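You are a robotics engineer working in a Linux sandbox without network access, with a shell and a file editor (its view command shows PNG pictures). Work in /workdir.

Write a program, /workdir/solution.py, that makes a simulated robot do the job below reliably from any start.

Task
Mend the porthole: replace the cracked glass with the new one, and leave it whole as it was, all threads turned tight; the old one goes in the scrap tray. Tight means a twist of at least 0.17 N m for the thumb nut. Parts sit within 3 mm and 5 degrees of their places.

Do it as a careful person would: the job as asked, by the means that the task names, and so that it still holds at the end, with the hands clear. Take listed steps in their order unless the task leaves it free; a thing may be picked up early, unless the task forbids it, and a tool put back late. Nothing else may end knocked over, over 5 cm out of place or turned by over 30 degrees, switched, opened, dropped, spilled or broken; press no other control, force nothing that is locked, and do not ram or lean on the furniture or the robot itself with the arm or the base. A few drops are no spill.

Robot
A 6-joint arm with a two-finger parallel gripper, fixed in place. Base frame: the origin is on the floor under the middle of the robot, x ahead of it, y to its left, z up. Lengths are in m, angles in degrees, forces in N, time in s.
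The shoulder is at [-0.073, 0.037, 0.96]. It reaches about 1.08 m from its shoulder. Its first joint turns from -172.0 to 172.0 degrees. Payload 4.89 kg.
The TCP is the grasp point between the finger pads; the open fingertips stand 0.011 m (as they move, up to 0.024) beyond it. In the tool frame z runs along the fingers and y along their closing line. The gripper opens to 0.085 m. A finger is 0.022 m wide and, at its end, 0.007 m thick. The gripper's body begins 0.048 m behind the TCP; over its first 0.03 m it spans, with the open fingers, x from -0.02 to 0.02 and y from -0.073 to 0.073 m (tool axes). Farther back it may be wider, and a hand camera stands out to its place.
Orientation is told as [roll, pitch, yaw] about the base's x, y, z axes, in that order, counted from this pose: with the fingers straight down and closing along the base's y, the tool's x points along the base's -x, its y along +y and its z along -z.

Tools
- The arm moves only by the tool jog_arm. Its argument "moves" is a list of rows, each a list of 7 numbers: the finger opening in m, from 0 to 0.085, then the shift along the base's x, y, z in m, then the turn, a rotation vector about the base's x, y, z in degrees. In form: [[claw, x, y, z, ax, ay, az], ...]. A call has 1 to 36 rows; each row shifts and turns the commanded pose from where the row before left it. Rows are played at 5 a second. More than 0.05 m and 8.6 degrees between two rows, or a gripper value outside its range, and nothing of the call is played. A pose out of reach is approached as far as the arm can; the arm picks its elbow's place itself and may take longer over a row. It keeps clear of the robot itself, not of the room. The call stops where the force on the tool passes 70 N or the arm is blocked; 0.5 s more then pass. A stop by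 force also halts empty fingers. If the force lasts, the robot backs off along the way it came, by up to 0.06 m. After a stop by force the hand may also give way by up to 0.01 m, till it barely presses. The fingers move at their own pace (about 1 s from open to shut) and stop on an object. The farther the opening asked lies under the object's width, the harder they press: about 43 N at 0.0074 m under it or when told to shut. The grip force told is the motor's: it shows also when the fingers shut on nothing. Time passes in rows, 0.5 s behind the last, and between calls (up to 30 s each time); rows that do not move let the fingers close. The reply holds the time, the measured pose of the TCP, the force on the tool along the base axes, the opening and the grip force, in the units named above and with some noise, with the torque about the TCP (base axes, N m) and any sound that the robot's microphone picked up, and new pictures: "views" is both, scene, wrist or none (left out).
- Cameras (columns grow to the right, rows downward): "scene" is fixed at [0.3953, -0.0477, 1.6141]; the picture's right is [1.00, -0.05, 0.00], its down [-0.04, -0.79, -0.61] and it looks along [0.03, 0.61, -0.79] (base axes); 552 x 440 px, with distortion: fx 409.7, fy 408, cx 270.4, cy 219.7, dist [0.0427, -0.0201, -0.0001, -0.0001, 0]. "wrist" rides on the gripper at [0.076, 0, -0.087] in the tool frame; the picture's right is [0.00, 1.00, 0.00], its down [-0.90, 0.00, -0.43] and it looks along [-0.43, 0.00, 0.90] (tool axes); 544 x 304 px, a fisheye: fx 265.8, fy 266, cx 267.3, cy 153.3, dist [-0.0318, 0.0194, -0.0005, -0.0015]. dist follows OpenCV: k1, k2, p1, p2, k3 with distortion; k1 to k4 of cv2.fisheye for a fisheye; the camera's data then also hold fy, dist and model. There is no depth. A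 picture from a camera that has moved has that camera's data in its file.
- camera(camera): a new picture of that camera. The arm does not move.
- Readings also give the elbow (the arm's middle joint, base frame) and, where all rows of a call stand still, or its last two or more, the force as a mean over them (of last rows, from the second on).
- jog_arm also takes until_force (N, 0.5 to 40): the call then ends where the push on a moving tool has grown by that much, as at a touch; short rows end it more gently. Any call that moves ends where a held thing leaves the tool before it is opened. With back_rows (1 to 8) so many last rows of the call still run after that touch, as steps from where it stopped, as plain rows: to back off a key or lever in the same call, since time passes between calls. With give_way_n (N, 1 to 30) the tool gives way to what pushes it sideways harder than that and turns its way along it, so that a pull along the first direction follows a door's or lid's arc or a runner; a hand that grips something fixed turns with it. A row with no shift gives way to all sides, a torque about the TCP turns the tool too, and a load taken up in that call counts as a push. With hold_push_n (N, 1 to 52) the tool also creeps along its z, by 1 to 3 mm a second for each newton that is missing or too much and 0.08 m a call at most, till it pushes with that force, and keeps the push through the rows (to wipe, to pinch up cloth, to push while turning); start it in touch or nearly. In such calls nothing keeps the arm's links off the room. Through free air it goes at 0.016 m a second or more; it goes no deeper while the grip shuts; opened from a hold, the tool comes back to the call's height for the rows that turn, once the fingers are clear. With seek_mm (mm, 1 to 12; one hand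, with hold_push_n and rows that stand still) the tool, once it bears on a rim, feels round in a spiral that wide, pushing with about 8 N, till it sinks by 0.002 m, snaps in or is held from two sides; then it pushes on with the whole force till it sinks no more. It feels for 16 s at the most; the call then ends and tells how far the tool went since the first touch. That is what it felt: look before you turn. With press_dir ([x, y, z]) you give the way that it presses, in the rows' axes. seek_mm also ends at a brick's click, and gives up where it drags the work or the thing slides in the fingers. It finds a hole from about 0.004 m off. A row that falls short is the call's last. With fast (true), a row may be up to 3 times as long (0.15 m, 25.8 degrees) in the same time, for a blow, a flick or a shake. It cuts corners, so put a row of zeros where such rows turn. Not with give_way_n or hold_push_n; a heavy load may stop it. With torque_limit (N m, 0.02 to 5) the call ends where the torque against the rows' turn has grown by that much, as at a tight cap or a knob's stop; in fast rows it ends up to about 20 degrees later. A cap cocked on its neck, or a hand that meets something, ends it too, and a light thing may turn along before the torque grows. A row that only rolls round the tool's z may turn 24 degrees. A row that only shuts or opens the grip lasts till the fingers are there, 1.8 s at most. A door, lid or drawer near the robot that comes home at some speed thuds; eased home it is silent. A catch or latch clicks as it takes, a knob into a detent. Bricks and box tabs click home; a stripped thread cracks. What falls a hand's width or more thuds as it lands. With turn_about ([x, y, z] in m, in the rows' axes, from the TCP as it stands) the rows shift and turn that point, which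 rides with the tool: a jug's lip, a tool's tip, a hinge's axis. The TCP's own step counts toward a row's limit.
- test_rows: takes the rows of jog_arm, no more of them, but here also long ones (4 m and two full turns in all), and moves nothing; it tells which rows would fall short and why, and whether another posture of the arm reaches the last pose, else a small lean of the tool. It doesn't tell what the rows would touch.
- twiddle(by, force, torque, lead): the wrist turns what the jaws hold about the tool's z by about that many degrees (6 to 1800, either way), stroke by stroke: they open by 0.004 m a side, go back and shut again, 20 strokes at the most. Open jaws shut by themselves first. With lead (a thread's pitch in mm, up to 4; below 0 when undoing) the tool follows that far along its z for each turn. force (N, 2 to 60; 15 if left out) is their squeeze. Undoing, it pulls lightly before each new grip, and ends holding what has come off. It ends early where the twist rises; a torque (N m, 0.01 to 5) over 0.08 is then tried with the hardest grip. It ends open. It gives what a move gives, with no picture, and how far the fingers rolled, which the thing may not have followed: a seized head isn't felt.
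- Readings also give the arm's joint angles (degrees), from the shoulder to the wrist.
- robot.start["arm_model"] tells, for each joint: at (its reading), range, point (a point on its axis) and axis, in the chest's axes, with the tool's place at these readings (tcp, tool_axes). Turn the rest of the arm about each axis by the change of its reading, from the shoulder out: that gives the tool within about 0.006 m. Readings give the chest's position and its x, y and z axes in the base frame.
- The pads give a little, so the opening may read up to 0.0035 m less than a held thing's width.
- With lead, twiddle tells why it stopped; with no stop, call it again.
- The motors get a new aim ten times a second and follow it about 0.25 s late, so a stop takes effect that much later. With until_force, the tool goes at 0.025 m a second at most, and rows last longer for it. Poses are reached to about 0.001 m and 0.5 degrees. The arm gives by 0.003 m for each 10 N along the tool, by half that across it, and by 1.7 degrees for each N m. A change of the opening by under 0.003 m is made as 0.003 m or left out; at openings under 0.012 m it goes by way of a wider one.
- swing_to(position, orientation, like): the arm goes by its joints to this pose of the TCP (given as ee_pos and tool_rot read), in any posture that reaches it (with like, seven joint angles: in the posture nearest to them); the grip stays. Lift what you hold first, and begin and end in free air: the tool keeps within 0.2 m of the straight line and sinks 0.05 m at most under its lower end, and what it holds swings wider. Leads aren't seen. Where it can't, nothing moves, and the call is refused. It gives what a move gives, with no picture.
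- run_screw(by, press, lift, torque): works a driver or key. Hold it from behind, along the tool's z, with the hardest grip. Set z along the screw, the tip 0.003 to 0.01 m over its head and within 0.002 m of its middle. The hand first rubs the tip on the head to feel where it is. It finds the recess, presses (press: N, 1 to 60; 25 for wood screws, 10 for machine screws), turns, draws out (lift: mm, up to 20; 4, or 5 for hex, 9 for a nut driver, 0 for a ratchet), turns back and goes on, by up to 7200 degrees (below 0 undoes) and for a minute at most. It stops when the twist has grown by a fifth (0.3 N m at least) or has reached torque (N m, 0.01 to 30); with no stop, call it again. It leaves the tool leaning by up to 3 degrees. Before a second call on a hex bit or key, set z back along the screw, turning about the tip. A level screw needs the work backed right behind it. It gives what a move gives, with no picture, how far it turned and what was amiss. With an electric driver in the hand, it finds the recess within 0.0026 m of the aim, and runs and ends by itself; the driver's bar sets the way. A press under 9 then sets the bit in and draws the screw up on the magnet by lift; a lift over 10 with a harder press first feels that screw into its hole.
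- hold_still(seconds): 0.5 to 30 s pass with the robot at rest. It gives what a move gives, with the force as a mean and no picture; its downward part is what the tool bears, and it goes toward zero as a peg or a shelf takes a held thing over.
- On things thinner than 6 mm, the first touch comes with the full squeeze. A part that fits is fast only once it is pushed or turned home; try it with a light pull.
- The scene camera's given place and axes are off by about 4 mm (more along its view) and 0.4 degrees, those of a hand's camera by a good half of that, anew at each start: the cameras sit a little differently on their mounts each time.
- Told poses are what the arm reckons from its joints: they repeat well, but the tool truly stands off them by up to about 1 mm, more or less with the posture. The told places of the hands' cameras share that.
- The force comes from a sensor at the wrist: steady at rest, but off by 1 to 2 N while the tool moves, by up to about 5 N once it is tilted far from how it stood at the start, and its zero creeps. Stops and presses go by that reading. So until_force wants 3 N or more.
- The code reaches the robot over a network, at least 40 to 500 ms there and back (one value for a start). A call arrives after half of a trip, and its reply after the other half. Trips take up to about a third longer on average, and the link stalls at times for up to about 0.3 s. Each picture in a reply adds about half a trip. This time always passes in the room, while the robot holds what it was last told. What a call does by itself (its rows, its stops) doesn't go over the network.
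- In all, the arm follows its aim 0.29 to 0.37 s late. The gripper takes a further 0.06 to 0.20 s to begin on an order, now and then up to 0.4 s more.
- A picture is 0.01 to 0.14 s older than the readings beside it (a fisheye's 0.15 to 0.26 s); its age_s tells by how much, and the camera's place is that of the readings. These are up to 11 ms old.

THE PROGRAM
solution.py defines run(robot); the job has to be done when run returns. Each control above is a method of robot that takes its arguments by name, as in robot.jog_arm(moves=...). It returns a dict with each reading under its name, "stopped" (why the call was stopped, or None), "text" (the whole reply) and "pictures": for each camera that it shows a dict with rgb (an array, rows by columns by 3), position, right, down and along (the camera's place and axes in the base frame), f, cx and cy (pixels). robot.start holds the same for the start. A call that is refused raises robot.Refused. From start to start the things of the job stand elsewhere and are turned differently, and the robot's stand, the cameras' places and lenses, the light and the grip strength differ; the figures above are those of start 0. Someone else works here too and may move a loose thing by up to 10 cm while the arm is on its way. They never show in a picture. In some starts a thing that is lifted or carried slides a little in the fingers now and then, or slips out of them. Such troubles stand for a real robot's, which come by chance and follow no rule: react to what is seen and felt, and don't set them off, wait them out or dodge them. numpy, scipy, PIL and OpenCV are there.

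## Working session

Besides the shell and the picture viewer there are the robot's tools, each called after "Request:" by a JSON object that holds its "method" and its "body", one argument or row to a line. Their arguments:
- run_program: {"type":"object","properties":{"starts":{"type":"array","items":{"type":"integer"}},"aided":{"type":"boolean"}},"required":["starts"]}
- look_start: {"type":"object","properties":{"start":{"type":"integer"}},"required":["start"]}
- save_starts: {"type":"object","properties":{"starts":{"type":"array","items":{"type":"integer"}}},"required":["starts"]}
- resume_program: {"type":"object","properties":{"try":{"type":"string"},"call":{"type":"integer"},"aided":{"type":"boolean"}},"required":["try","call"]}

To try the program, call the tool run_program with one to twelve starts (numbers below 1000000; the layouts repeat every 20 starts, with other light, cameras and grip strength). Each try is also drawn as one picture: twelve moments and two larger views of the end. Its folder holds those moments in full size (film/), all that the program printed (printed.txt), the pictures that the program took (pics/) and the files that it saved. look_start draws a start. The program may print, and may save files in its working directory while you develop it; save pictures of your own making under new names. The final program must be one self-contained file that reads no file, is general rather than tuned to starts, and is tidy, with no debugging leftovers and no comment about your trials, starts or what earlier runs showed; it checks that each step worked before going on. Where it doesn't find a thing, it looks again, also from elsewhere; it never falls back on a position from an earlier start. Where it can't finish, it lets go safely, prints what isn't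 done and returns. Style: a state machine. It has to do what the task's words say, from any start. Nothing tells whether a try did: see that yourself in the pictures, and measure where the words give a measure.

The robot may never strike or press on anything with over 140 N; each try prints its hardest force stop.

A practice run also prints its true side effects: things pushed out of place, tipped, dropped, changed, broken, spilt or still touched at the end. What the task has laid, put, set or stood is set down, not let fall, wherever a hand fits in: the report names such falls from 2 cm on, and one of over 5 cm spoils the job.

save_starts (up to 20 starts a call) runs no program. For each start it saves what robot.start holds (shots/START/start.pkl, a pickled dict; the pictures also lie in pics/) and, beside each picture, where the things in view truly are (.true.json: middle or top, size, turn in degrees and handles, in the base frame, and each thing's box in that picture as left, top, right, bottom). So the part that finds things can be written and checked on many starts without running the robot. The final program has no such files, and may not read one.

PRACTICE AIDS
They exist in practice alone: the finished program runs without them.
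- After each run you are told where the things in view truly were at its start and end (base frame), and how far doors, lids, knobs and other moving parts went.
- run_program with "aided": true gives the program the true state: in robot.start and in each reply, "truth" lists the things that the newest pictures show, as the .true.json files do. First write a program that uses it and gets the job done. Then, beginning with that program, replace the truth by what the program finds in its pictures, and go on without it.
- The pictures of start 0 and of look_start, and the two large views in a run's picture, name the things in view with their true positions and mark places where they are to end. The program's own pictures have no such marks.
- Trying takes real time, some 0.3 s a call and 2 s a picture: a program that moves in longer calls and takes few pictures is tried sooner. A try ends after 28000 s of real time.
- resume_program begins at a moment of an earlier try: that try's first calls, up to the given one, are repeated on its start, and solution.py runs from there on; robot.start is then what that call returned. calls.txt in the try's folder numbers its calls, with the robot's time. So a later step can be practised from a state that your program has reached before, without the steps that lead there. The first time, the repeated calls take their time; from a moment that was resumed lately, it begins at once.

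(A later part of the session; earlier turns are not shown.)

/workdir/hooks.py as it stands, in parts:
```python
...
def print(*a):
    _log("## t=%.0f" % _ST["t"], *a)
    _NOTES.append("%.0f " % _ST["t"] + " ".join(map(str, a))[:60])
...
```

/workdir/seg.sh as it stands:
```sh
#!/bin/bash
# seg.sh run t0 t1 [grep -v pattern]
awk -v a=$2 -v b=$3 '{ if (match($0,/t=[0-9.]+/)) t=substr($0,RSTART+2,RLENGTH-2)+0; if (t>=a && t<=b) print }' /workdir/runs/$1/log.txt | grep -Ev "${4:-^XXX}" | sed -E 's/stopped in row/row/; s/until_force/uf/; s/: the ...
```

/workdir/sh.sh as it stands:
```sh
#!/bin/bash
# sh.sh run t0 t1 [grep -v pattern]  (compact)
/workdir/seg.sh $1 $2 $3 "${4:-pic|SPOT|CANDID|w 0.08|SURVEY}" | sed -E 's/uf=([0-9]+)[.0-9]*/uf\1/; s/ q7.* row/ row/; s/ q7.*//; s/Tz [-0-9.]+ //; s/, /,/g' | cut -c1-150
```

```bash
cd /workdir && for f in $(grep -l "PROF COUNT _" runs/*/log.txt); do echo "== $f"; python3 - $f <<'EOF'
import re,sys
last=None;out=''
for l in open(sys.argv[1]):
    m=re.match(r'PROF COUNT (\S+) \[(.*?)\]',l)
    if m:
        if m[1]=='level': continue
        if m[1]!=last: out+='\n'+m[1]+':'
        last=m[1]; out+=' '+m[2].replace(', ','/')
    m=re.match(r'PROF (\w+) nut from (\S+) to (\S+): (.*) Fz',l)
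    if m and float(m[3])<float(m[2]): out+=' <'+' '.join(x.lstrip('-') for x in m[4].split()[:4])+'>'
print(out.strip().replace('\ntested:',' T'))
EOF
done
```

```text
== runs/022_start320/log.txt
start: -130/-130/-129
_normal: 24/24/-11 66/37/-10 83/37/-10 84/37/-10 84/38/-9 85/38/-9 85/38/-9 85/38/-9 85/38/-8 <18 7 23 42> <20 41 37 31> <4 4 4 4> T 80/35/-9
_fast: 40/22/-8 61/38/-7 62/39/-8
== runs/022_start321/log.txt
start: -130/-130/-130
_fast: 40/27/10
start: 39/32/8
_rock: 67/-7/10 77/-6/10 77/-5/10 77/24/10 73/25/11 73/24/13 <21 28 23 15> <18 24 16 10> <16 5 23 12> T 73/24/25
== runs/022_start322/log.txt
start: -130/-129/-130
_rock: 73/13/-4 77/13/-3 77/13/-2 77/13/-2 77/13/-2 77/13/-1 77/13/-1 <25 38 29 21> <11 27 25 19> <5 5 5 1> T 75/13/-1
_wiggle: 27/11/-2 59/12/0 60/13/1 61/13/1 61/12/16 62/13/37 63/13/37 <8 9 31 30> <15 28 23 20> <20 39 33 29> T 63/13/36
== runs/022_start326/log.txt
start: -130/-130/-130
_wiggle: 45/-11/6 62/-7/7 63/-7/7 63/-7/8 64/-7/8 64/-7/19 64/-6/25 65/-4/26 <18 31 25 24> <4 4 6 4> <9 13 12 28> T 65/-4/25
_push: 34/-4/5 62/-3/6 62/-3/5 64/-3/6 64/-2/6 64/-3/5 64/-2/5 <5 27 23 19> <10 12 7 7> <1 14 14 10> T 65/-2/6
== runs/022_start327/log.txt
start: -129/-130/-129
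_regrip: 49/-16/26 56/-13/45 57/-12/45 70/-12/46 78/-11/46 78/-10/46 <24 17 12 9> <3 5 3 1> <18 20 13 4> T 79/-10/46
_slow: 33/-10/8 59/-10/10 87/-10/10 88/-10/11 89/-10/11 89/-9/11 90/-9/12 <5 23 40 32> <4 5 5 4> <11 13 9 8> T 87/-9/12
== runs/022_start329/log.txt
start: -129/-130/-130
_push: 34/26/-15 51/38/-15 52/38/-14 51/38/-17 51/38/-16 52/40/-14 52/40/-14 53/40/-13 <7 18 18 15> <11 14 6 21> <2 3 4 5> T 53/38/-15
_pull: 33/28/-14 53/38/-13 54/40/-13 54/40/-13 54/40/-13 54/40/-12 55/40/-11 <9 17 10 9> <4 14 5 26> <3 8 4 4> T 54/36/-10
== runs/022_start330/log.txt
start: -129/-130/-130
_normal: 25/23/-23 63/34/-22 <22 25 18 29> <21 18 11 7> <3 1 3 2> T 67/33/-21
_relieve: 79/21/-23 81/20/-22 82/19/-22 82/19/-21 <32 44 34 33> <4 26 26 21> <1 3 4 3> T 74/18/-21
== runs/022_start331/log.txt
start: -129/-130/-129
_pull: 35/26/36 58/26/106 77/27/177 78/27/185 77/27/226 78/27/227 78/27/227 78/27/228 <6 14 6 26> <28 32 21 22> <0 5 11 7> T 74/26/228
_twid: 37/26/35 75/27/105 76/27/173 77/28/182 77/29/183 78/29/185 <9 15 7 24> <19 29 23 17> <2 3 3 3> T 74/27/183
== runs/022_start332/log.txt
start: -130/-130/-130
_twid: 30/25/0 63/33/13 73/33/13 75/34/14 75/35/14 75/36/14 76/38/14 <11 24 40 35> <16 39 46 38> <16 21 24 19> T 71/37/13
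_normal: 25/24/13 72/25/14 77/25/14 77/25/14 77/30/14 77/30/15 77/30/15 77/31/15 <3 32 51 44> <4 15 35 46> <2 25 24 20> T 73/26/15
== runs/022_start333/log.txt
start: -130/-130/-129
_normal: 13/23/18 15/30/29 <2 3 2 2> <12 15 31 33> <34 30 23 15> T 15/27/27
_relieve: 18/26/31 19/38/27 22/40/25 64/28/29 <8 17 13 13> <12 5 20 29> <30 33 22 20> T 64/28/25
```

```bash
cd /workdir && ./sh.sh 038_start511 810 1230 'pic|SPOT|SURVEY|CANDID|c[0-9]+ t' | cut -c1-120; ./sh.sh 038_start511 985 1004 'pic|SPOT|SURVEY|CANDID' | cut -c1-150; ./sh.sh 038_start507 855 875 'pic|SPOT|SURVEY|CANDID' | cut -c1-150;  ./sh.sh 038_start508 855 873 'pic|SPOT|SURVEY|CANDID' | cut -c1-150
```

```text
## t=818 fit nuts: the held part slipped out of the fingers
== STATE recover t=818 call 251
== STATE fit_nuts t=827 call 254
CHANGES 
LOCATE third nut [488.6 313.4 754.2 y0.0 t180.0] 
CHOOSE [482.4 313.4 767.9 y0.0 t15.0]
CHOOSE [405.7 293.7 763.3 y-40.0 t65.0]
LOWER third nut -0.8
== STATE fit_nuts t=900 call 275
CHANGES 
## t=1000 fit nuts: a move fell short: out of reach
== STATE recover t=1000 call 297
== STATE fit_nuts t=1006 call 300
CHANGES 
LOCATE third nut [398.3 302.3 754.6 y145.3 t90.2] 
CHOOSE [386.5 310.5 773.0 y-34.7 t15.0]
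CHOOSE [402.7 353.7 760.2 y-34.7 t65.0]
LOWER third nut -0.6
== STATE fit_nuts t=1168 call 341
LOCATE third nut [386.2 364.5 739.9 y0.0 t0.0] 
CHOOSE [386.2 364.5 770.9 y-0.0 t0.0]
SIGHT_GRIP third nut [0.2 0.0 -31.2 y0.0 t0.3]  -> [-0.7 -0.2 -31.7 y0.9 t1.3] 
LOWER third nut 5.1
LOWER third nut 2.6
LOWER third nut 5.3
LOWER third nut 4.4
LOWER third nut 5.4
LOWER third nut 5.4
LOWER third nut 5.4
## t=1224 fit nuts: the third nut does not go home
== STATE recover t=1224 call 371
CHOOSE [476.6 356.9 771.8 y65.0 t0.9]
  c294 t=986.7 n=9  [0.4987,0.7725,0.8482] [-0.1,0.2,-3.0] F [-0.2,-0.6,-0.8] w 0.0851 0.2
  c295 t=991.1 n=17  [0.4991,0.773,0.8477] [0.2,0.0,97.0] F [0.2,-0.6,-0.6] w 0.0851 0.0
  c296 t=997.7 n=22  [0.2486,0.0893,0.8727] [0.3,0.0,64.1] F [-0.4,-0.5,-0.4] w 0.0851 0.0
  c297 t=1000.0 n=16  [0.2481,0.0894,0.8668] [0.4,0.1,19.9] F [-0.3,-1.1,-0.2] w 0.0851 0.0
## t=1000 fit nuts: a move fell short: out of reach
== STATE recover t=1000 call 297
  c298 t=1001.1 n=1  [0.2481,0.0894,0.8668] [0.4,0.1,20.0] F [-0.4,-1.3,-0.1] w 0.0851 0.1
  c299 t=1002.6 n=3  [0.2484,0.0894,0.8986] [0.4,0.1,20.0] F [-1.1,-0.4,-0.7] w 0.0851 0.0
  c262 t=862.9 n=29 uf7 [0.5277,0.4625,0.8465] [-0.2,0.1,-171.3] F [0.5,1.4,-2.2] w 0.024 36.2
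  c263 t=864.1 n=2  [0.5277,0.4625,0.8466] [-0.2,0.1,-171.4] F [0.3,1.1,-2.0] w 0.024 36.3
SIGHT_GRIP first nut [-0.1 0.0 -31.1 y-0.3 t0.1]  -> [0.2 -0.0 -30.9 y-0.3 t0.3] 
  c264 t=865.6 n=1  [0.5277,0.4625,0.8466] [-0.2,0.1,-171.4] F [0.6,1.2,-1.9] w 0.024 36.0
  c265 t=868.0 n=10 uf4 [0.5288,0.4629,0.838] [-0.1,-0.3,-171.4] F [0.5,1.0,-1.9] w 0.024 36.3 row 8
LOWER first nut 1.1
  c266 t=871.7 n=14 torque_limit=0.2 [0.5287,0.4629,0.8378] [0.0,-0.2,-133.4] F [0.1,1.4,-2.1] w 0.024 36.1
  c267 t=873.1 n=3 uf5 [0.5284,0.4626,0.8414] [0.0,-0.2,-133.4] F [1.2,1.7,-2.9] w 0.024 36.2
## t=873 fit nuts: the thread of the first nut did not catch
== STATE recover t=873 call 267
  c268 t=874.6 n=3 uf9 [0.5284,0.4629,0.8486] [0.0,-0.2,-133.4] F [0.3,1.7,-1.8] w 0.024 36.2
CHOOSE [608.8 509.4 771.0 y-13.2 t0.0]
  c265 t=858.3 n=26 uf7 [0.705,0.371,0.8482] [0.2,0.3,174.1] F [0.3,-0.4,-0.6] w 0.0243 36.2
  c266 t=859.4 n=2  [0.7048,0.3711,0.8479] [0.2,0.3,174.0] F [0.4,-0.6,-0.6] w 0.0243 36.4
SIGHT_GRIP third nut [-0.5 0.0 -31.3 y-15.3 t0.1]  -> [-0.6 -0.0 -31.4 y-15.3 t0.2] 
  c267 t=860.7 n=1  [0.7049,0.3724,0.8477] [0.2,0.3,174.0] F [0.5,-0.4,-0.6] w 0.0243 36.2
  c268 t=862.8 n=11 uf4 [0.7051,0.3716,0.84] [-0.3,0.3,174.0] F [-0.2,-0.5,-0.4] w 0.0243 35.8 row 8
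LOWER third nut 2.6
  c269 t=863.8 n=1  [0.7053,0.3718,0.8434] [-0.3,0.3,174.0] F [0.4,-0.9,-0.7] w 0.0243 36.4
  c270 t=864.7 n=1  [0.7063,0.3716,0.8432] [0.2,-0.2,174.0] F [0.6,-0.2,-0.6] w 0.0243 36.1
  c271 t=866.4 n=8 uf4 [0.7062,0.3715,0.8388] [0.3,-0.2,174.0] F [0.8,0.0,-0.8] w 0.0243 36.2 row 5
LOWER third nut 1.4
  c272 t=869.9 n=14 torque_limit=0.2 [0.7063,0.3713,0.8396] [0.0,0.1,-146.9] F [0.5,-0.2,-0.8] w 0.0243 35.8
  c273 t=871.2 n=3 uf5 [0.7062,0.3713,0.8436] [0.0,0.1,-146.7] F [0.9,-0.3,-0.9] w 0.0243 35.7
## t=871 fit nuts: the thread of the third nut did not catch
== STATE recover t=871 call 273
  c274 t=872.6 n=3 uf9 [0.7064,0.3713,0.8509] [0.0,0.1,-146.7] F [0.9,-0.4,-0.7] w 0.0243 36.4
CHOOSE [569.2 391.7 771.0 y-26.4 t0.0]
```

```bash
cd /workdir && cat src/f_job.py && cat build.sh && cat hooks.py
```

```text
# ---------------------------------------------------------------------------------------------
# Turning the nuts
# ---------------------------------------------------------------------------------------------
THREAD = 6.0        # turns that a nut makes from its seat to the end of the stud's thread
PITCH = 0.001
SHORT = 0.36        # turns short of their seats from which the nuts are tightened by rounds
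TIGHT = 0.185       # twist in N m that a nut has to hold: what the task asks for, and a margin
FIRM = 0.26         # twist from which a nut is turned no further
KNURL = 30          # degrees from one flat of a nut's rim to the next
LOOSE_GRIP = 0.033  # opening at which the fingers swing round a nut without touching it


class Spanner:
    """Turns nuts on their studs in strokes of the wrist, and counts the turns."""

    def __init__(self, arm, bench):
        self.arm, self.bench = arm, bench
        self.turns_out = {nut: 0.0 for nut in bench.nuts}
        self.flats = {nut: 0.0 for nut in bench.nuts}   # wrist angles that meet the rims squarely
        self.idle = 0.0     # what the wrist reads as twist while the fingers touch nothing

    def hand_at(self, nut):
        """The hand's pose for turning a nut, at the present yaw."""
        place = apply(self.bench.frame.where @ nut.seat, nut.grip) + self.turns_out[nut] * PITCH * UP
        return pose(place, yaw_of(self.arm.aim))

    def go_to(self, nut, wrist):
        """Brings the open fingers round a nut, with the wrist at that angle."""
        arm = self.arm
        arm.opening = LOOSE_GRIP
        arm.move(*self.bench.travel(raised(self.hand_at(nut), 0.024)))
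        arm.roll_wrist(wrist)
        if arm.feel(self.hand_at(nut), 6, 0.003):
            raise Mishap("the fingers met something on their way to the %s" % nut.name)
        self.idle += (arm.reading["wrist_torque"][2] - self.idle) / 2

    def swing_back(self, wrist):
        self.arm.opening = LOOSE_GRIP
        self.arm.play(self.arm.still() + self.arm.roll_rows(self.arm.wrist - wrist))

    def stroke(self, nut, angle, step=ROLL_STEP, **guards):
        """Grips a nut and turns it by an angle (below 0 tightens). Tells whether torque ended that."""
        arm, wrist = self.arm, self.arm.wrist
        rows = []
        if arm.opening != nut.squeeze:
            rows = arm.rows([self.hand_at(nut)], 0.004)
            arm.opening = nut.squeeze
            rows += arm.still()
        stopped = arm.play(rows + arm.roll_rows(angle, step, PITCH * angle / 360), **guards)
        if abs(arm.width - nut.width) > 0.003:
            nut.fitted = False
            raise Mishap("the %s is not on its stud" % nut.name)
        self.turns_out[nut] = float(np.clip(self.turns_out[nut] + (wrist - arm.wrist) / 360, 0, THREAD))
        return stopped

    def comes_off(self):
        """Tries the gripped nut with a light pull."""
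        return not self.arm.feel(raised(self.arm.aim, 0.004), 5)

    @property
    def twist(self):
        """What the fingers exert on the nut, in the tightening sense."""
        return self.arm.reading["wrist_torque"][2] - self.idle

    def let_go(self, nut):
        self.flats[nut] = (self.arm.wrist - 15 * self.twist) % KNURL
        self.arm.set_fingers(LOOSE_GRIP)
        self.arm.move(raised(self.arm.aim, 0.024))

    def undo(self, nut):
        """Turns a nut till it comes off; it is then in the fingers."""
        self.go_to(nut, WRIST_LIMIT)
        for _ in range(12):
            self.stroke(nut, self.arm.wrist + WRIST_LIMIT)
            if self.turns_out[nut] > THREAD - 0.8 and self.comes_off():
                self.turns_out[nut] = THREAD
                return
            self.swing_back(WRIST_LIMIT)
        raise Mishap("the %s does not come off" % nut.name)

    def catches(self, nut):
        """Gives a nut on the end of its stud the first strokes. Tells whether it then holds."""
        self.stroke(nut, self.arm.wrist - WRIST_LIMIT, torque_limit=0.2)
        return not self.comes_off()

    def run_down(self, nut):
        """Turns a nut down to a little short of its seat."""
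        for _ in range(12):
            if self.is_down(nut):
                return
            self.swing_back(-WRIST_LIMIT)
            angle = min(2 * WRIST_LIMIT, 360 * (self.turns_out[nut] - SHORT))
            self.stroke(nut, -angle, torque_limit=0.3)
        raise Mishap("the %s is stuck on its thread" % nut.name)

    def is_down(self, nut):
        return self.turns_out[nut] < SHORT + 0.03

    def strain(self, nut, angle, limit):
        """Turns a nut by an angle in small steps, or till it resists with the limit. Tells the
        greatest twist that was felt."""
        way, most = np.sign(angle), 0.0
        for _ in range(int(abs(angle) / 5)):
            self.stroke(nut, 5 * way)
            most = max(most, -way * self.twist)
            if most > limit:
                break
        return most

    def turn(self, nut, angle, limit=np.inf):
        """Goes to a nut and strains it. Tells whether it felt firm."""
        self.go_to(nut, self.flats[nut])
        most = self.strain(nut, angle, limit)
        self.let_go(nut)
        return most > FIRM

    def tighten_by_rounds(self, nuts, angle):
        """Goes round and round the nuts, so that the parts under them are not drawn askew."""
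        for _ in range(15):
            nuts = [nut for nut in nuts if not self.turn(nut, -angle, FIRM + 0.04)]

    def holding(self, nut):
        """The twist that it takes to start a firm nut back. It counts only if the nut is then
        firm again at the same place."""
        self.go_to(nut, self.flats[nut])
        held = 0.0
        for _ in range(3):
            self.strain(nut, -60, FIRM)
            back = self.strain(nut, 15, TIGHT)
            if self.strain(nut, -20, FIRM) > FIRM:
                held = back
                break
        self.let_go(nut)
        return held


# ---------------------------------------------------------------------------------------------
# The job, as a state machine. Each state looks, does one step, checks it and names the next
# state. After a mishap the hand is freed, and the same state starts again from what it then sees.
# ---------------------------------------------------------------------------------------------
TIME_LIMIT = 5000
STEP_LIMIT = 200
STEPS = ("find porthole", "find tray", "find new glass", "remove nuts", "remove guard",
         "remove bezel", "remove gasket", "scrap old glass", "fit new glass", "fit gasket",
         "fit bezel", "fit guard", "fit nuts", "tighten nuts", "retighten nuts", "test nuts")


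def title(state):
    return state.__name__.replace("_", " ")


class Job:
    def __init__(self, robot):
        self.arm = Arm(robot)
        self.bench = Bench(self.arm)
        self.handler = Handler(self.arm, self.bench)
        self.spanner = Spanner(self.arm, self.bench)
        self.mishaps = (Mishap, robot.Refused)
        self.to_remove = list(self.bench.nuts)
        self.held_twists = {}   # what each nut held when it was last tested
        self.pending = None     # the last state that was entered, other than recover

    def run(self, state):
        for _ in range(STEP_LIMIT):
            if state != self.recover:
                self.pending = state
            if state is None or self.arm.reading["time"] > TIME_LIMIT:
                break
            try:
                state = state()
            except self.mishaps as mishap:
                print("%s: %s" % (title(state), mishap))
                if isinstance(mishap, Dropped):
                    self.handler.part_with()
                state = self.recover
        self.finish()

    def finish(self):
        if self.pending is None:
            print("Done: the porthole has its new glass and is tight; the old glass is in the tray.")
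        else:
            print("Not done: " + ", ".join(STEPS[STEPS.index(title(self.pending)):]))
        try:
            self.free_hand()
            clear = pose(pulled_in(self.arm.aim[:3, 3], 0.85), yaw_of(self.arm.aim))
            clear[2, 3] = TABLE + 0.22
            self.arm.move(*self.bench.travel(clear))
        except self.mishaps as mishap:
            print("The hand is not clear: %s" % mishap)

    def free_hand(self):
        """Ends with the fingers empty and drawn back; a part in them is set down first."""
        handler = self.handler
        if handler.held is not None:
            try:
                handler.lift()
                handler.park()
                return
            except Dropped:
                handler.part_with()
            except Mishap:
                if handler.held is not None:
                    self.arm.feel(raised(self.arm.aim, -0.1), 4)
        if handler.held is not None or self.arm.aim[2, 3] < TABLE + HOVER + 0.02:
            handler.release()

    def put_aside(self, part):
        """One step towards having a part lie flat beside the frame. Tells whether it does."""
        self.bench.look_at(part)
        if self.bench.lies_aside(part):
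            return True
        if not part.fitted:
            self.bench.shun(part)
        if isinstance(part, Nut) and part.fitted:
            self.spanner.undo(part)
            self.handler.held, self.handler.grip, part.fitted = part, pose(-np.array(part.grip)), False
            self.handler.lift()
        else:
            self.handler.take(part)
        self.handler.park()
        return False

    def fit(self, part, tolerance):
        """Takes a part that has just been looked at, and sets it on its seat."""
        self.handler.take(part)
        if self.handler.insert(part.seat, tolerance, yaw_of(self.bench.frame.where)) < -0.002:
            raise Mishap("the %s finds nothing to rest on" % part.name)
        self.handler.release()
        if not self.bench.sits_right(part):
            raise Mishap("the %s does not sit right" % part.name)

    # -- States ----------------------------------------------------------------------------------
    def recover(self):
        self.free_hand()
        if self.bench.surveys:
            self.bench.check(self.bench.frame)
        return self.pending

    def find_porthole(self):
        self.bench.discover()
        self.bench.calibrate()
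        return self.find_tray

    def find_tray(self):
        self.bench.survey()
        if self.bench.tray.where is None:
            raise Mishap("the scrap tray is not to be found")
        return self.find_new_glass

    def find_new_glass(self):
        self.bench.locate(self.bench.new_glass)
        return self.remove_nuts

    def remove_nuts(self):
        if self.put_aside(self.to_remove[0]):
            self.to_remove.pop(0)
        return self.remove_nuts if self.to_remove else self.remove_guard

    def remove_guard(self):
        if self.bench.guard.fitted:
            self.bench.survey()
        return self.remove_bezel if self.put_aside(self.bench.guard) else self.remove_guard

    def remove_bezel(self):
        if not self.put_aside(self.bench.bezel):
            return self.remove_bezel
        self.bench.gasket.fitted = False
        if not self.bench.gasket_clings():
            return self.remove_gasket
        self.bench.gasket.where = None
        return self.scrap_old_glass

    def remove_gasket(self):
        return self.scrap_old_glass if self.put_aside(self.bench.gasket) else self.remove_gasket

    def scrap_old_glass(self):
        bench, handler = self.bench, self.handler
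        glass, tray = bench.old_glass, bench.tray
        bench.check(tray)
        bench.look_at(glass)
        inside = np.linalg.inv(tray.where) @ glass.where
        if np.all(np.abs(inside[:3, 3]) < (0.04, 0.045, 0.012)):
            glass.holder, glass.seat, glass.fitted = tray, inside, True
            return self.fit_new_glass
        handler.take(glass)
        middle = tray.where[:3, 3] + tray.floor * UP
        options = [(50 * inward + abs(pitch) / 8,
                    handler.resting(middle - polar(inward, yaw), yaw, pitch))
                   for yaw in yaw_of(tray.where) + np.arange(0, 360, 90)
                   for inward in (0, 0.012, 0.022) for pitch in (0, -8, -15)]
        handler.set_down(handler.choose(options, glass))
        return self.scrap_old_glass

    def fit_new_glass(self):
        self.bench.look_at(self.bench.new_glass)
        self.fit(self.bench.new_glass, 0.0022)
        return self.fit_bezel if self.bench.gasket.where is None else self.fit_gasket

    def fit_gasket(self):
        bench, gasket = self.bench, self.bench.gasket
        bench.look_at(gasket)
        if apart(gasket.where, bench.frame.where @ gasket.seat) > 0.005 or not bench.sits_right(gasket):
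            self.fit(gasket, 0.0037)
        return self.fit_bezel

    def fit_bezel(self):
        bench = self.bench
        if not self.put_aside(bench.bezel):
            return self.fit_bezel
        if bench.gasket_clings():
            bench.gasket.where = raised(bench.bezel.where, -Bezel.belly)
        elif not bench.gasket.fitted:
            return self.fit_gasket
        bench.gasket.fitted = False
        self.fit(bench.bezel, 0.003)
        bench.gasket.fitted = True
        return self.fit_guard

    def fit_guard(self):
        self.bench.look_at(self.bench.guard)
        self.fit(self.bench.guard, 0.003)
        return self.fit_nuts

    def fit_nuts(self):
        arm, bench, handler, spanner = self.arm, self.bench, self.handler, self.spanner
        nut = next((nut for nut in bench.nuts if not (nut.fitted and spanner.is_down(nut))), None)
        if nut is None:
            return self.tighten_nuts
        bench.look_at(nut)
        if nut.fitted:
            spanner.go_to(nut, -WRIST_LIMIT)
        else:
            handler.take(nut)
            if max(tilt_of(nut.where), tilt_of(handler.grip)) > 2:
                handler.park()
                return self.fit_nuts
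            start = raised(nut.seat, THREAD * PITCH)
            handler.insert(start, 0.0018, arm.heading(apply(bench.frame.where, start[:3, 3])) + 155)
            spanner.turns_out[nut] = THREAD
        if spanner.turns_out[nut] > THREAD - 0.5 and not spanner.catches(nut):
            handler.held, handler.grip, nut.fitted = nut, pose(-np.array(nut.grip)), False
            raise Mishap("the thread of the %s did not catch" % nut.name)
        handler.held, nut.fitted = None, True
        spanner.run_down(nut)
        spanner.let_go(nut)
        bench.check(bench.frame)
        return self.fit_nuts

    def tighten_nuts(self):
        self.spanner.tighten_by_rounds(self.bench.nuts, 35)
        return self.test_nuts

    def test_nuts(self):
        self.bench.check(self.bench.frame)
        self.held_twists = {nut: self.spanner.holding(nut) for nut in self.bench.nuts}
        print("The nuts hold at least %.2f, %.2f and %.2f N m." % tuple(self.held_twists.values()))
        for nut, twist in self.held_twists.items():
            if twist > TIGHT:
                nut.attempts = 0
        return None if min(self.held_twists.values()) > TIGHT else self.retighten_nuts

    def retighten_nuts(self):
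        """A nut that feels firm but does not hold has wedged on the guard. It gets past that
        place while the others are eased, which is done more thoroughly if it has to be repeated."""
        spanner = self.spanner
        weak, *others = sorted(self.held_twists, key=self.held_twists.get)
        more = weak.attempts % 3
        weak.attempts += 1
        for nut in (1 + more) * others:
            spanner.turn(nut, 35)
        spanner.turn(weak, -15 - more * KNURL)
        for nut in more * others:
            spanner.turn(nut, -35, FIRM)
        spanner.tighten_by_rounds([*others, weak], 15)
        return self.test_nuts


def run(robot):
    job = Job(robot)
    job.run(job.find_porthole)
cd /workdir; cat src/*.py > prog.py; cat prog.py hooks.py $1 > solution.py; python3 -c "import ast;ast.parse(open('solution.py').read())"; python3 -m pyflakes prog.py 2>/dev/null; wc -l prog.py


# ---- development hooks (never part of the final program) ----
import pickle as _pk, builtins as _b, traceback as _tb, time as _t, sys as _sys
_LOG = open("log.txt", "w", buffering=1)
_NOTES = []
_ST = {"n": 0, "calls": 0, "truth": [], "t": 0, "seen": {}, "stop": None, "resume": None}
def _log(*a): _b.print(*a, file=_LOG)
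def print(*a):
    _log("## t=%.0f" % _ST["t"], *a)
    _NOTES.append("%.0f " % _ST["t"] + " ".join(map(str, a))[:60])
def _f(T): return "[%.1f %.1f %.1f y%.1f t%.1f]" % (*(1000 * T[:3, 3]), yaw_of(T), tilt_of(T)) if T is not None else "None"
def _nuts():
    b = _ST["job"].bench
    if not [t for t in _ST["truth"] if t["name"] == "thumb nut"]: return
    if _ST["job"].pending is None or _ST["job"].pending.__name__ not in ("tighten_nuts", "retighten_nuts", "test_nuts"): return
    ts = [min([t for t in _ST["truth"] if t["name"] == "thumb nut"], key=lambda t: np.linalg.norm(np.array(t["centre"]) - n.where[:3, 3])) for n in b.nuts]
    _log("NUTS", ["%d z%.0f" % (t["yaw"], 1000 * t["centre"][2]) for t in ts], [round(1000 * t["centre"][2]) for t in _ST["truth"] if t["name"] in ("porthole guard", "porthole gasket")], [round(360 * x) for x in _ST["job"].spanner.turns_out.values()])
_ST["nuts"] = _nuts
_CENTRES = np.array([[0.502, 0.466], [0.531, 0.366], [0.573, 0.47], [0.708, 0.563], [0.678, 0.577], [0.473, 0.475], [0.567, 0.465], [0.481, 0.461], [0.722, 0.415], [0.623, 0.471], [0.708, 0.461], [0.533, 0.475], [0.641, 0.427], [0.465, 0.461], [0.626, 0.568], [0.637, 0.472], [0.592, 0.374], [0.616, 0.567], [0.681, 0.416], [0.511, 0.456]])
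def _layout(): return int(np.linalg.norm(_CENTRES - _ST["job"].bench.frame.where[:2, 3], axis=1).argmin())
class _Robot:
    def __init__(s, r): s.r = r; s.start = r.start; s.Refused = r.Refused; s.note(r.start)
    def note(s, o):
        for t in o.get("truth") or []:
            if t["name"] == "thumb nut" or "centre" not in t: continue
            old = _ST["seen"].get(t["name"]); _ST["seen"][t["name"]] = np.array(t["centre"])
            if old is not None and np.linalg.norm(old - t["centre"]) > 0.008 and t["name"] not in ("porthole guard", "porthole bezel", "porthole gasket", "cracked glass") and "plug" not in t["name"]: _log("JUMP", t["name"], old, t["centre"])
    def __getattr__(s, name):
        def call(**kw):
            o = getattr(s.r, name)(**kw); _ST["calls"] += 1
            if "ee_pos" in o:
                _ST["t"] = o["time"]; _ST.setdefault("tz", []).append(round(100 * o["wrist_torque"][2]))
                g = " ".join("%s=%s" % (k, v) for k, v in kw.items() if k not in ("moves", "views"))
                _log("  c%d t=%.1f n=%d %s" % (_ST["calls"], o["time"], len(kw.get("moves", [])), g), o["ee_pos"], o["tool_rot"], "F", o["ft_force"], "Tz", o["wrist_torque"][2], "w", o["width"], o["grip_force"], "q7", o["joint angles"][6], (o["stopped"] or "")[:50], *[l for l in o["text"].split("\n") if "sound" in l or "heard" in l])
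            if o.get("pictures"):
                if o.get("truth"): _ST["truth"] = o["truth"]; s.note(o); _ST["nuts"]()
                o["mount"] = _ST["job"].arm.mount
                _pk.dump(o, open("%03d.pkl" % _ST["n"], "wb")); _log("  pic", _ST["n"]); _ST["n"] += 1
            return o
        return call
_NAMES = {"cracked glass": "cracked glass", "new glass": "glass", "gasket": "porthole gasket", "bezel": "porthole bezel", "guard": "porthole guard", "frame": "porthole frame", "scrap tray": "scrap tray", "board": "porthole parts board"}
def _true(thing, T):
    c = [t for t in _ST["truth"] if t["name"] == _NAMES.get(thing.name, "thumb nut")]
    if not c or T is None: return ""
    def mid(t): return np.array(t["centre"]) - (polar(0.01175, t["yaw"] + 90) if thing.name in ("bezel", "guard") else 0)
    t = min(c, key=lambda t: np.linalg.norm(mid(t) - T[:3, 3]))
    return "err %s tilt %s" % (np.round(1000 * (apply(T, (0, 0, t["size"][2] / 2)) - mid(t)), 1).tolist(), t["tilt"])
def _wrap(cls, name, after):
    f = getattr(cls, name)
    def g(self, *a, **k):
        r = f(self, *a, **k); _log(name.upper(), after(self, r, *a)); return r
    g.__name__ = name; setattr(cls, name, g)
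_wrap(Bench, "spot", lambda s, r, th, v, c, rad: "%s r=%.2f %s %.2f %s" % (th.name, rad, _f(r[0]), r[1], _true(th, r[0])))
_wrap(Bench, "candidates", lambda s, r, p, v, c, rad: "%s r=%.2f " % (p.name, rad) + " ".join("%s %.2f" % (_f(w), a) for w, a in r[:3]))
_wrap(Bench, "locate", lambda s, r, p: "%s %s %s" % (p.name, _f(p.where), _true(p, p.where)))
_wrap(Bench, "calibrate", lambda s, r: "%s %s %s" % (np.round(s.arm.mount[:3, 3] * 1000, 1), _f(s.frame.where), _true(s.frame, s.frame.where)))
_wrap(Bench, "survey", lambda s, r: _pk.dump((s.spots[0, 0], s.bare, s.unknown), open("map%d.pk" % s.surveys, "wb")))
_wrap(Handler, "lower", lambda s, r, g, b: "%s %.1f" % (s.held.name, 1000 * r))
_wrap(Handler, "choose", lambda s, r, *a: _f(r))
def _sight(self, view, f=Handler.sight_grip):
    a = self.grip; f(self, view)
    _log("SIGHT_GRIP", self.held.name, _f(a), _true(self.held, view.hand @ a), "->", _f(self.grip), _true(self.held, view.hand @ self.grip))
Handler.sight_grip = _sight
_wrap(Handler, "drag", lambda s, r, p: p.name)
_wrap(Bench, "changes", lambda s, r: "")
def _strain(self, nut, angle, limit, f=Spanner.strain):
    _ST["tz"] = []; r = f(self, nut, angle, limit)
    _log("STRAIN", nut.name, angle, "idle %.2f most %.2f:" % (self.idle, r), *_ST["tz"]); return r
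Spanner.strain = _strain
TIME_LIMIT = 2300
def _snapshot(job, name):
    b = job.bench; things = [b.frame, b.tray, b.board, *b.parts]
    return dict(state=name, where=[t.where for t in things], parts=[(p.fitted, p.seat, p.holder is b.tray) for p in b.parts], mount=job.arm.mount, aim=job.arm.aim, opening=job.arm.opening,
                maps=(b.spots, b.bare, b.unknown, b.surveys), turns=[job.spanner.turns_out[n] for n in b.nuts], left=len(job.to_remove))
def _restore(job, d):
    b = job.bench
    for t, w in zip([b.frame, b.tray, b.board, *b.parts], d["where"]): t.where = w
    for p, (f, s, h) in zip(b.parts, d["parts"]): p.fitted, p.seat, p.holder = f, s, b.tray if h else b.frame
    job.arm.mount, job.arm.aim, job.arm.opening = d["mount"], d["aim"], d["opening"]
    b.spots, b.bare, b.unknown, b.surveys = d["maps"]
    for n, t in zip(b.nuts, d["turns"]): job.spanner.turns_out[n] = t
    job.to_remove = job.to_remove[3 - d["left"]:]
    return getattr(job, d["state"])
def _state(name):
    f = getattr(Job, name)
    def g(self):
        _log("== STATE", name, "t=%.0f call %d" % (_ST["t"], _ST["calls"]))
        if name != "recover" and _ST["calls"]: _pk.dump(_snapshot(self, name), open("state%d.pk" % _ST["calls"], "wb"))
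        if name == _ST["stop"]: return None
        return f(self)
    g.__name__ = name; setattr(Job, name, g)
for _n in [n for n in vars(Job) if n.startswith(("find_", "remove_", "scrap_", "fit_", "tighten_", "retighten_", "test_", "recover"))]: _state(_n)
def run(robot):
    if _ST["resume"]: robot.start["pictures"] = _pk.load(open(_ST["resume"].rsplit("/", 1)[0] + "/001.pkl", "rb"))["pictures"]
    job = _ST["job"] = Job(_Robot(robot))
    try: job.run(_restore(job, _pk.load(open(_ST["resume"], "rb"))) if _ST["resume"] else job.find_porthole)
    except Exception: _log(_tb.format_exc()); _NOTES.append(_tb.format_exc()[-400:])
    _b.print("cpu %.0f" % _t.process_time(), len(_NOTES), "notes;", _NOTES[-1])
```

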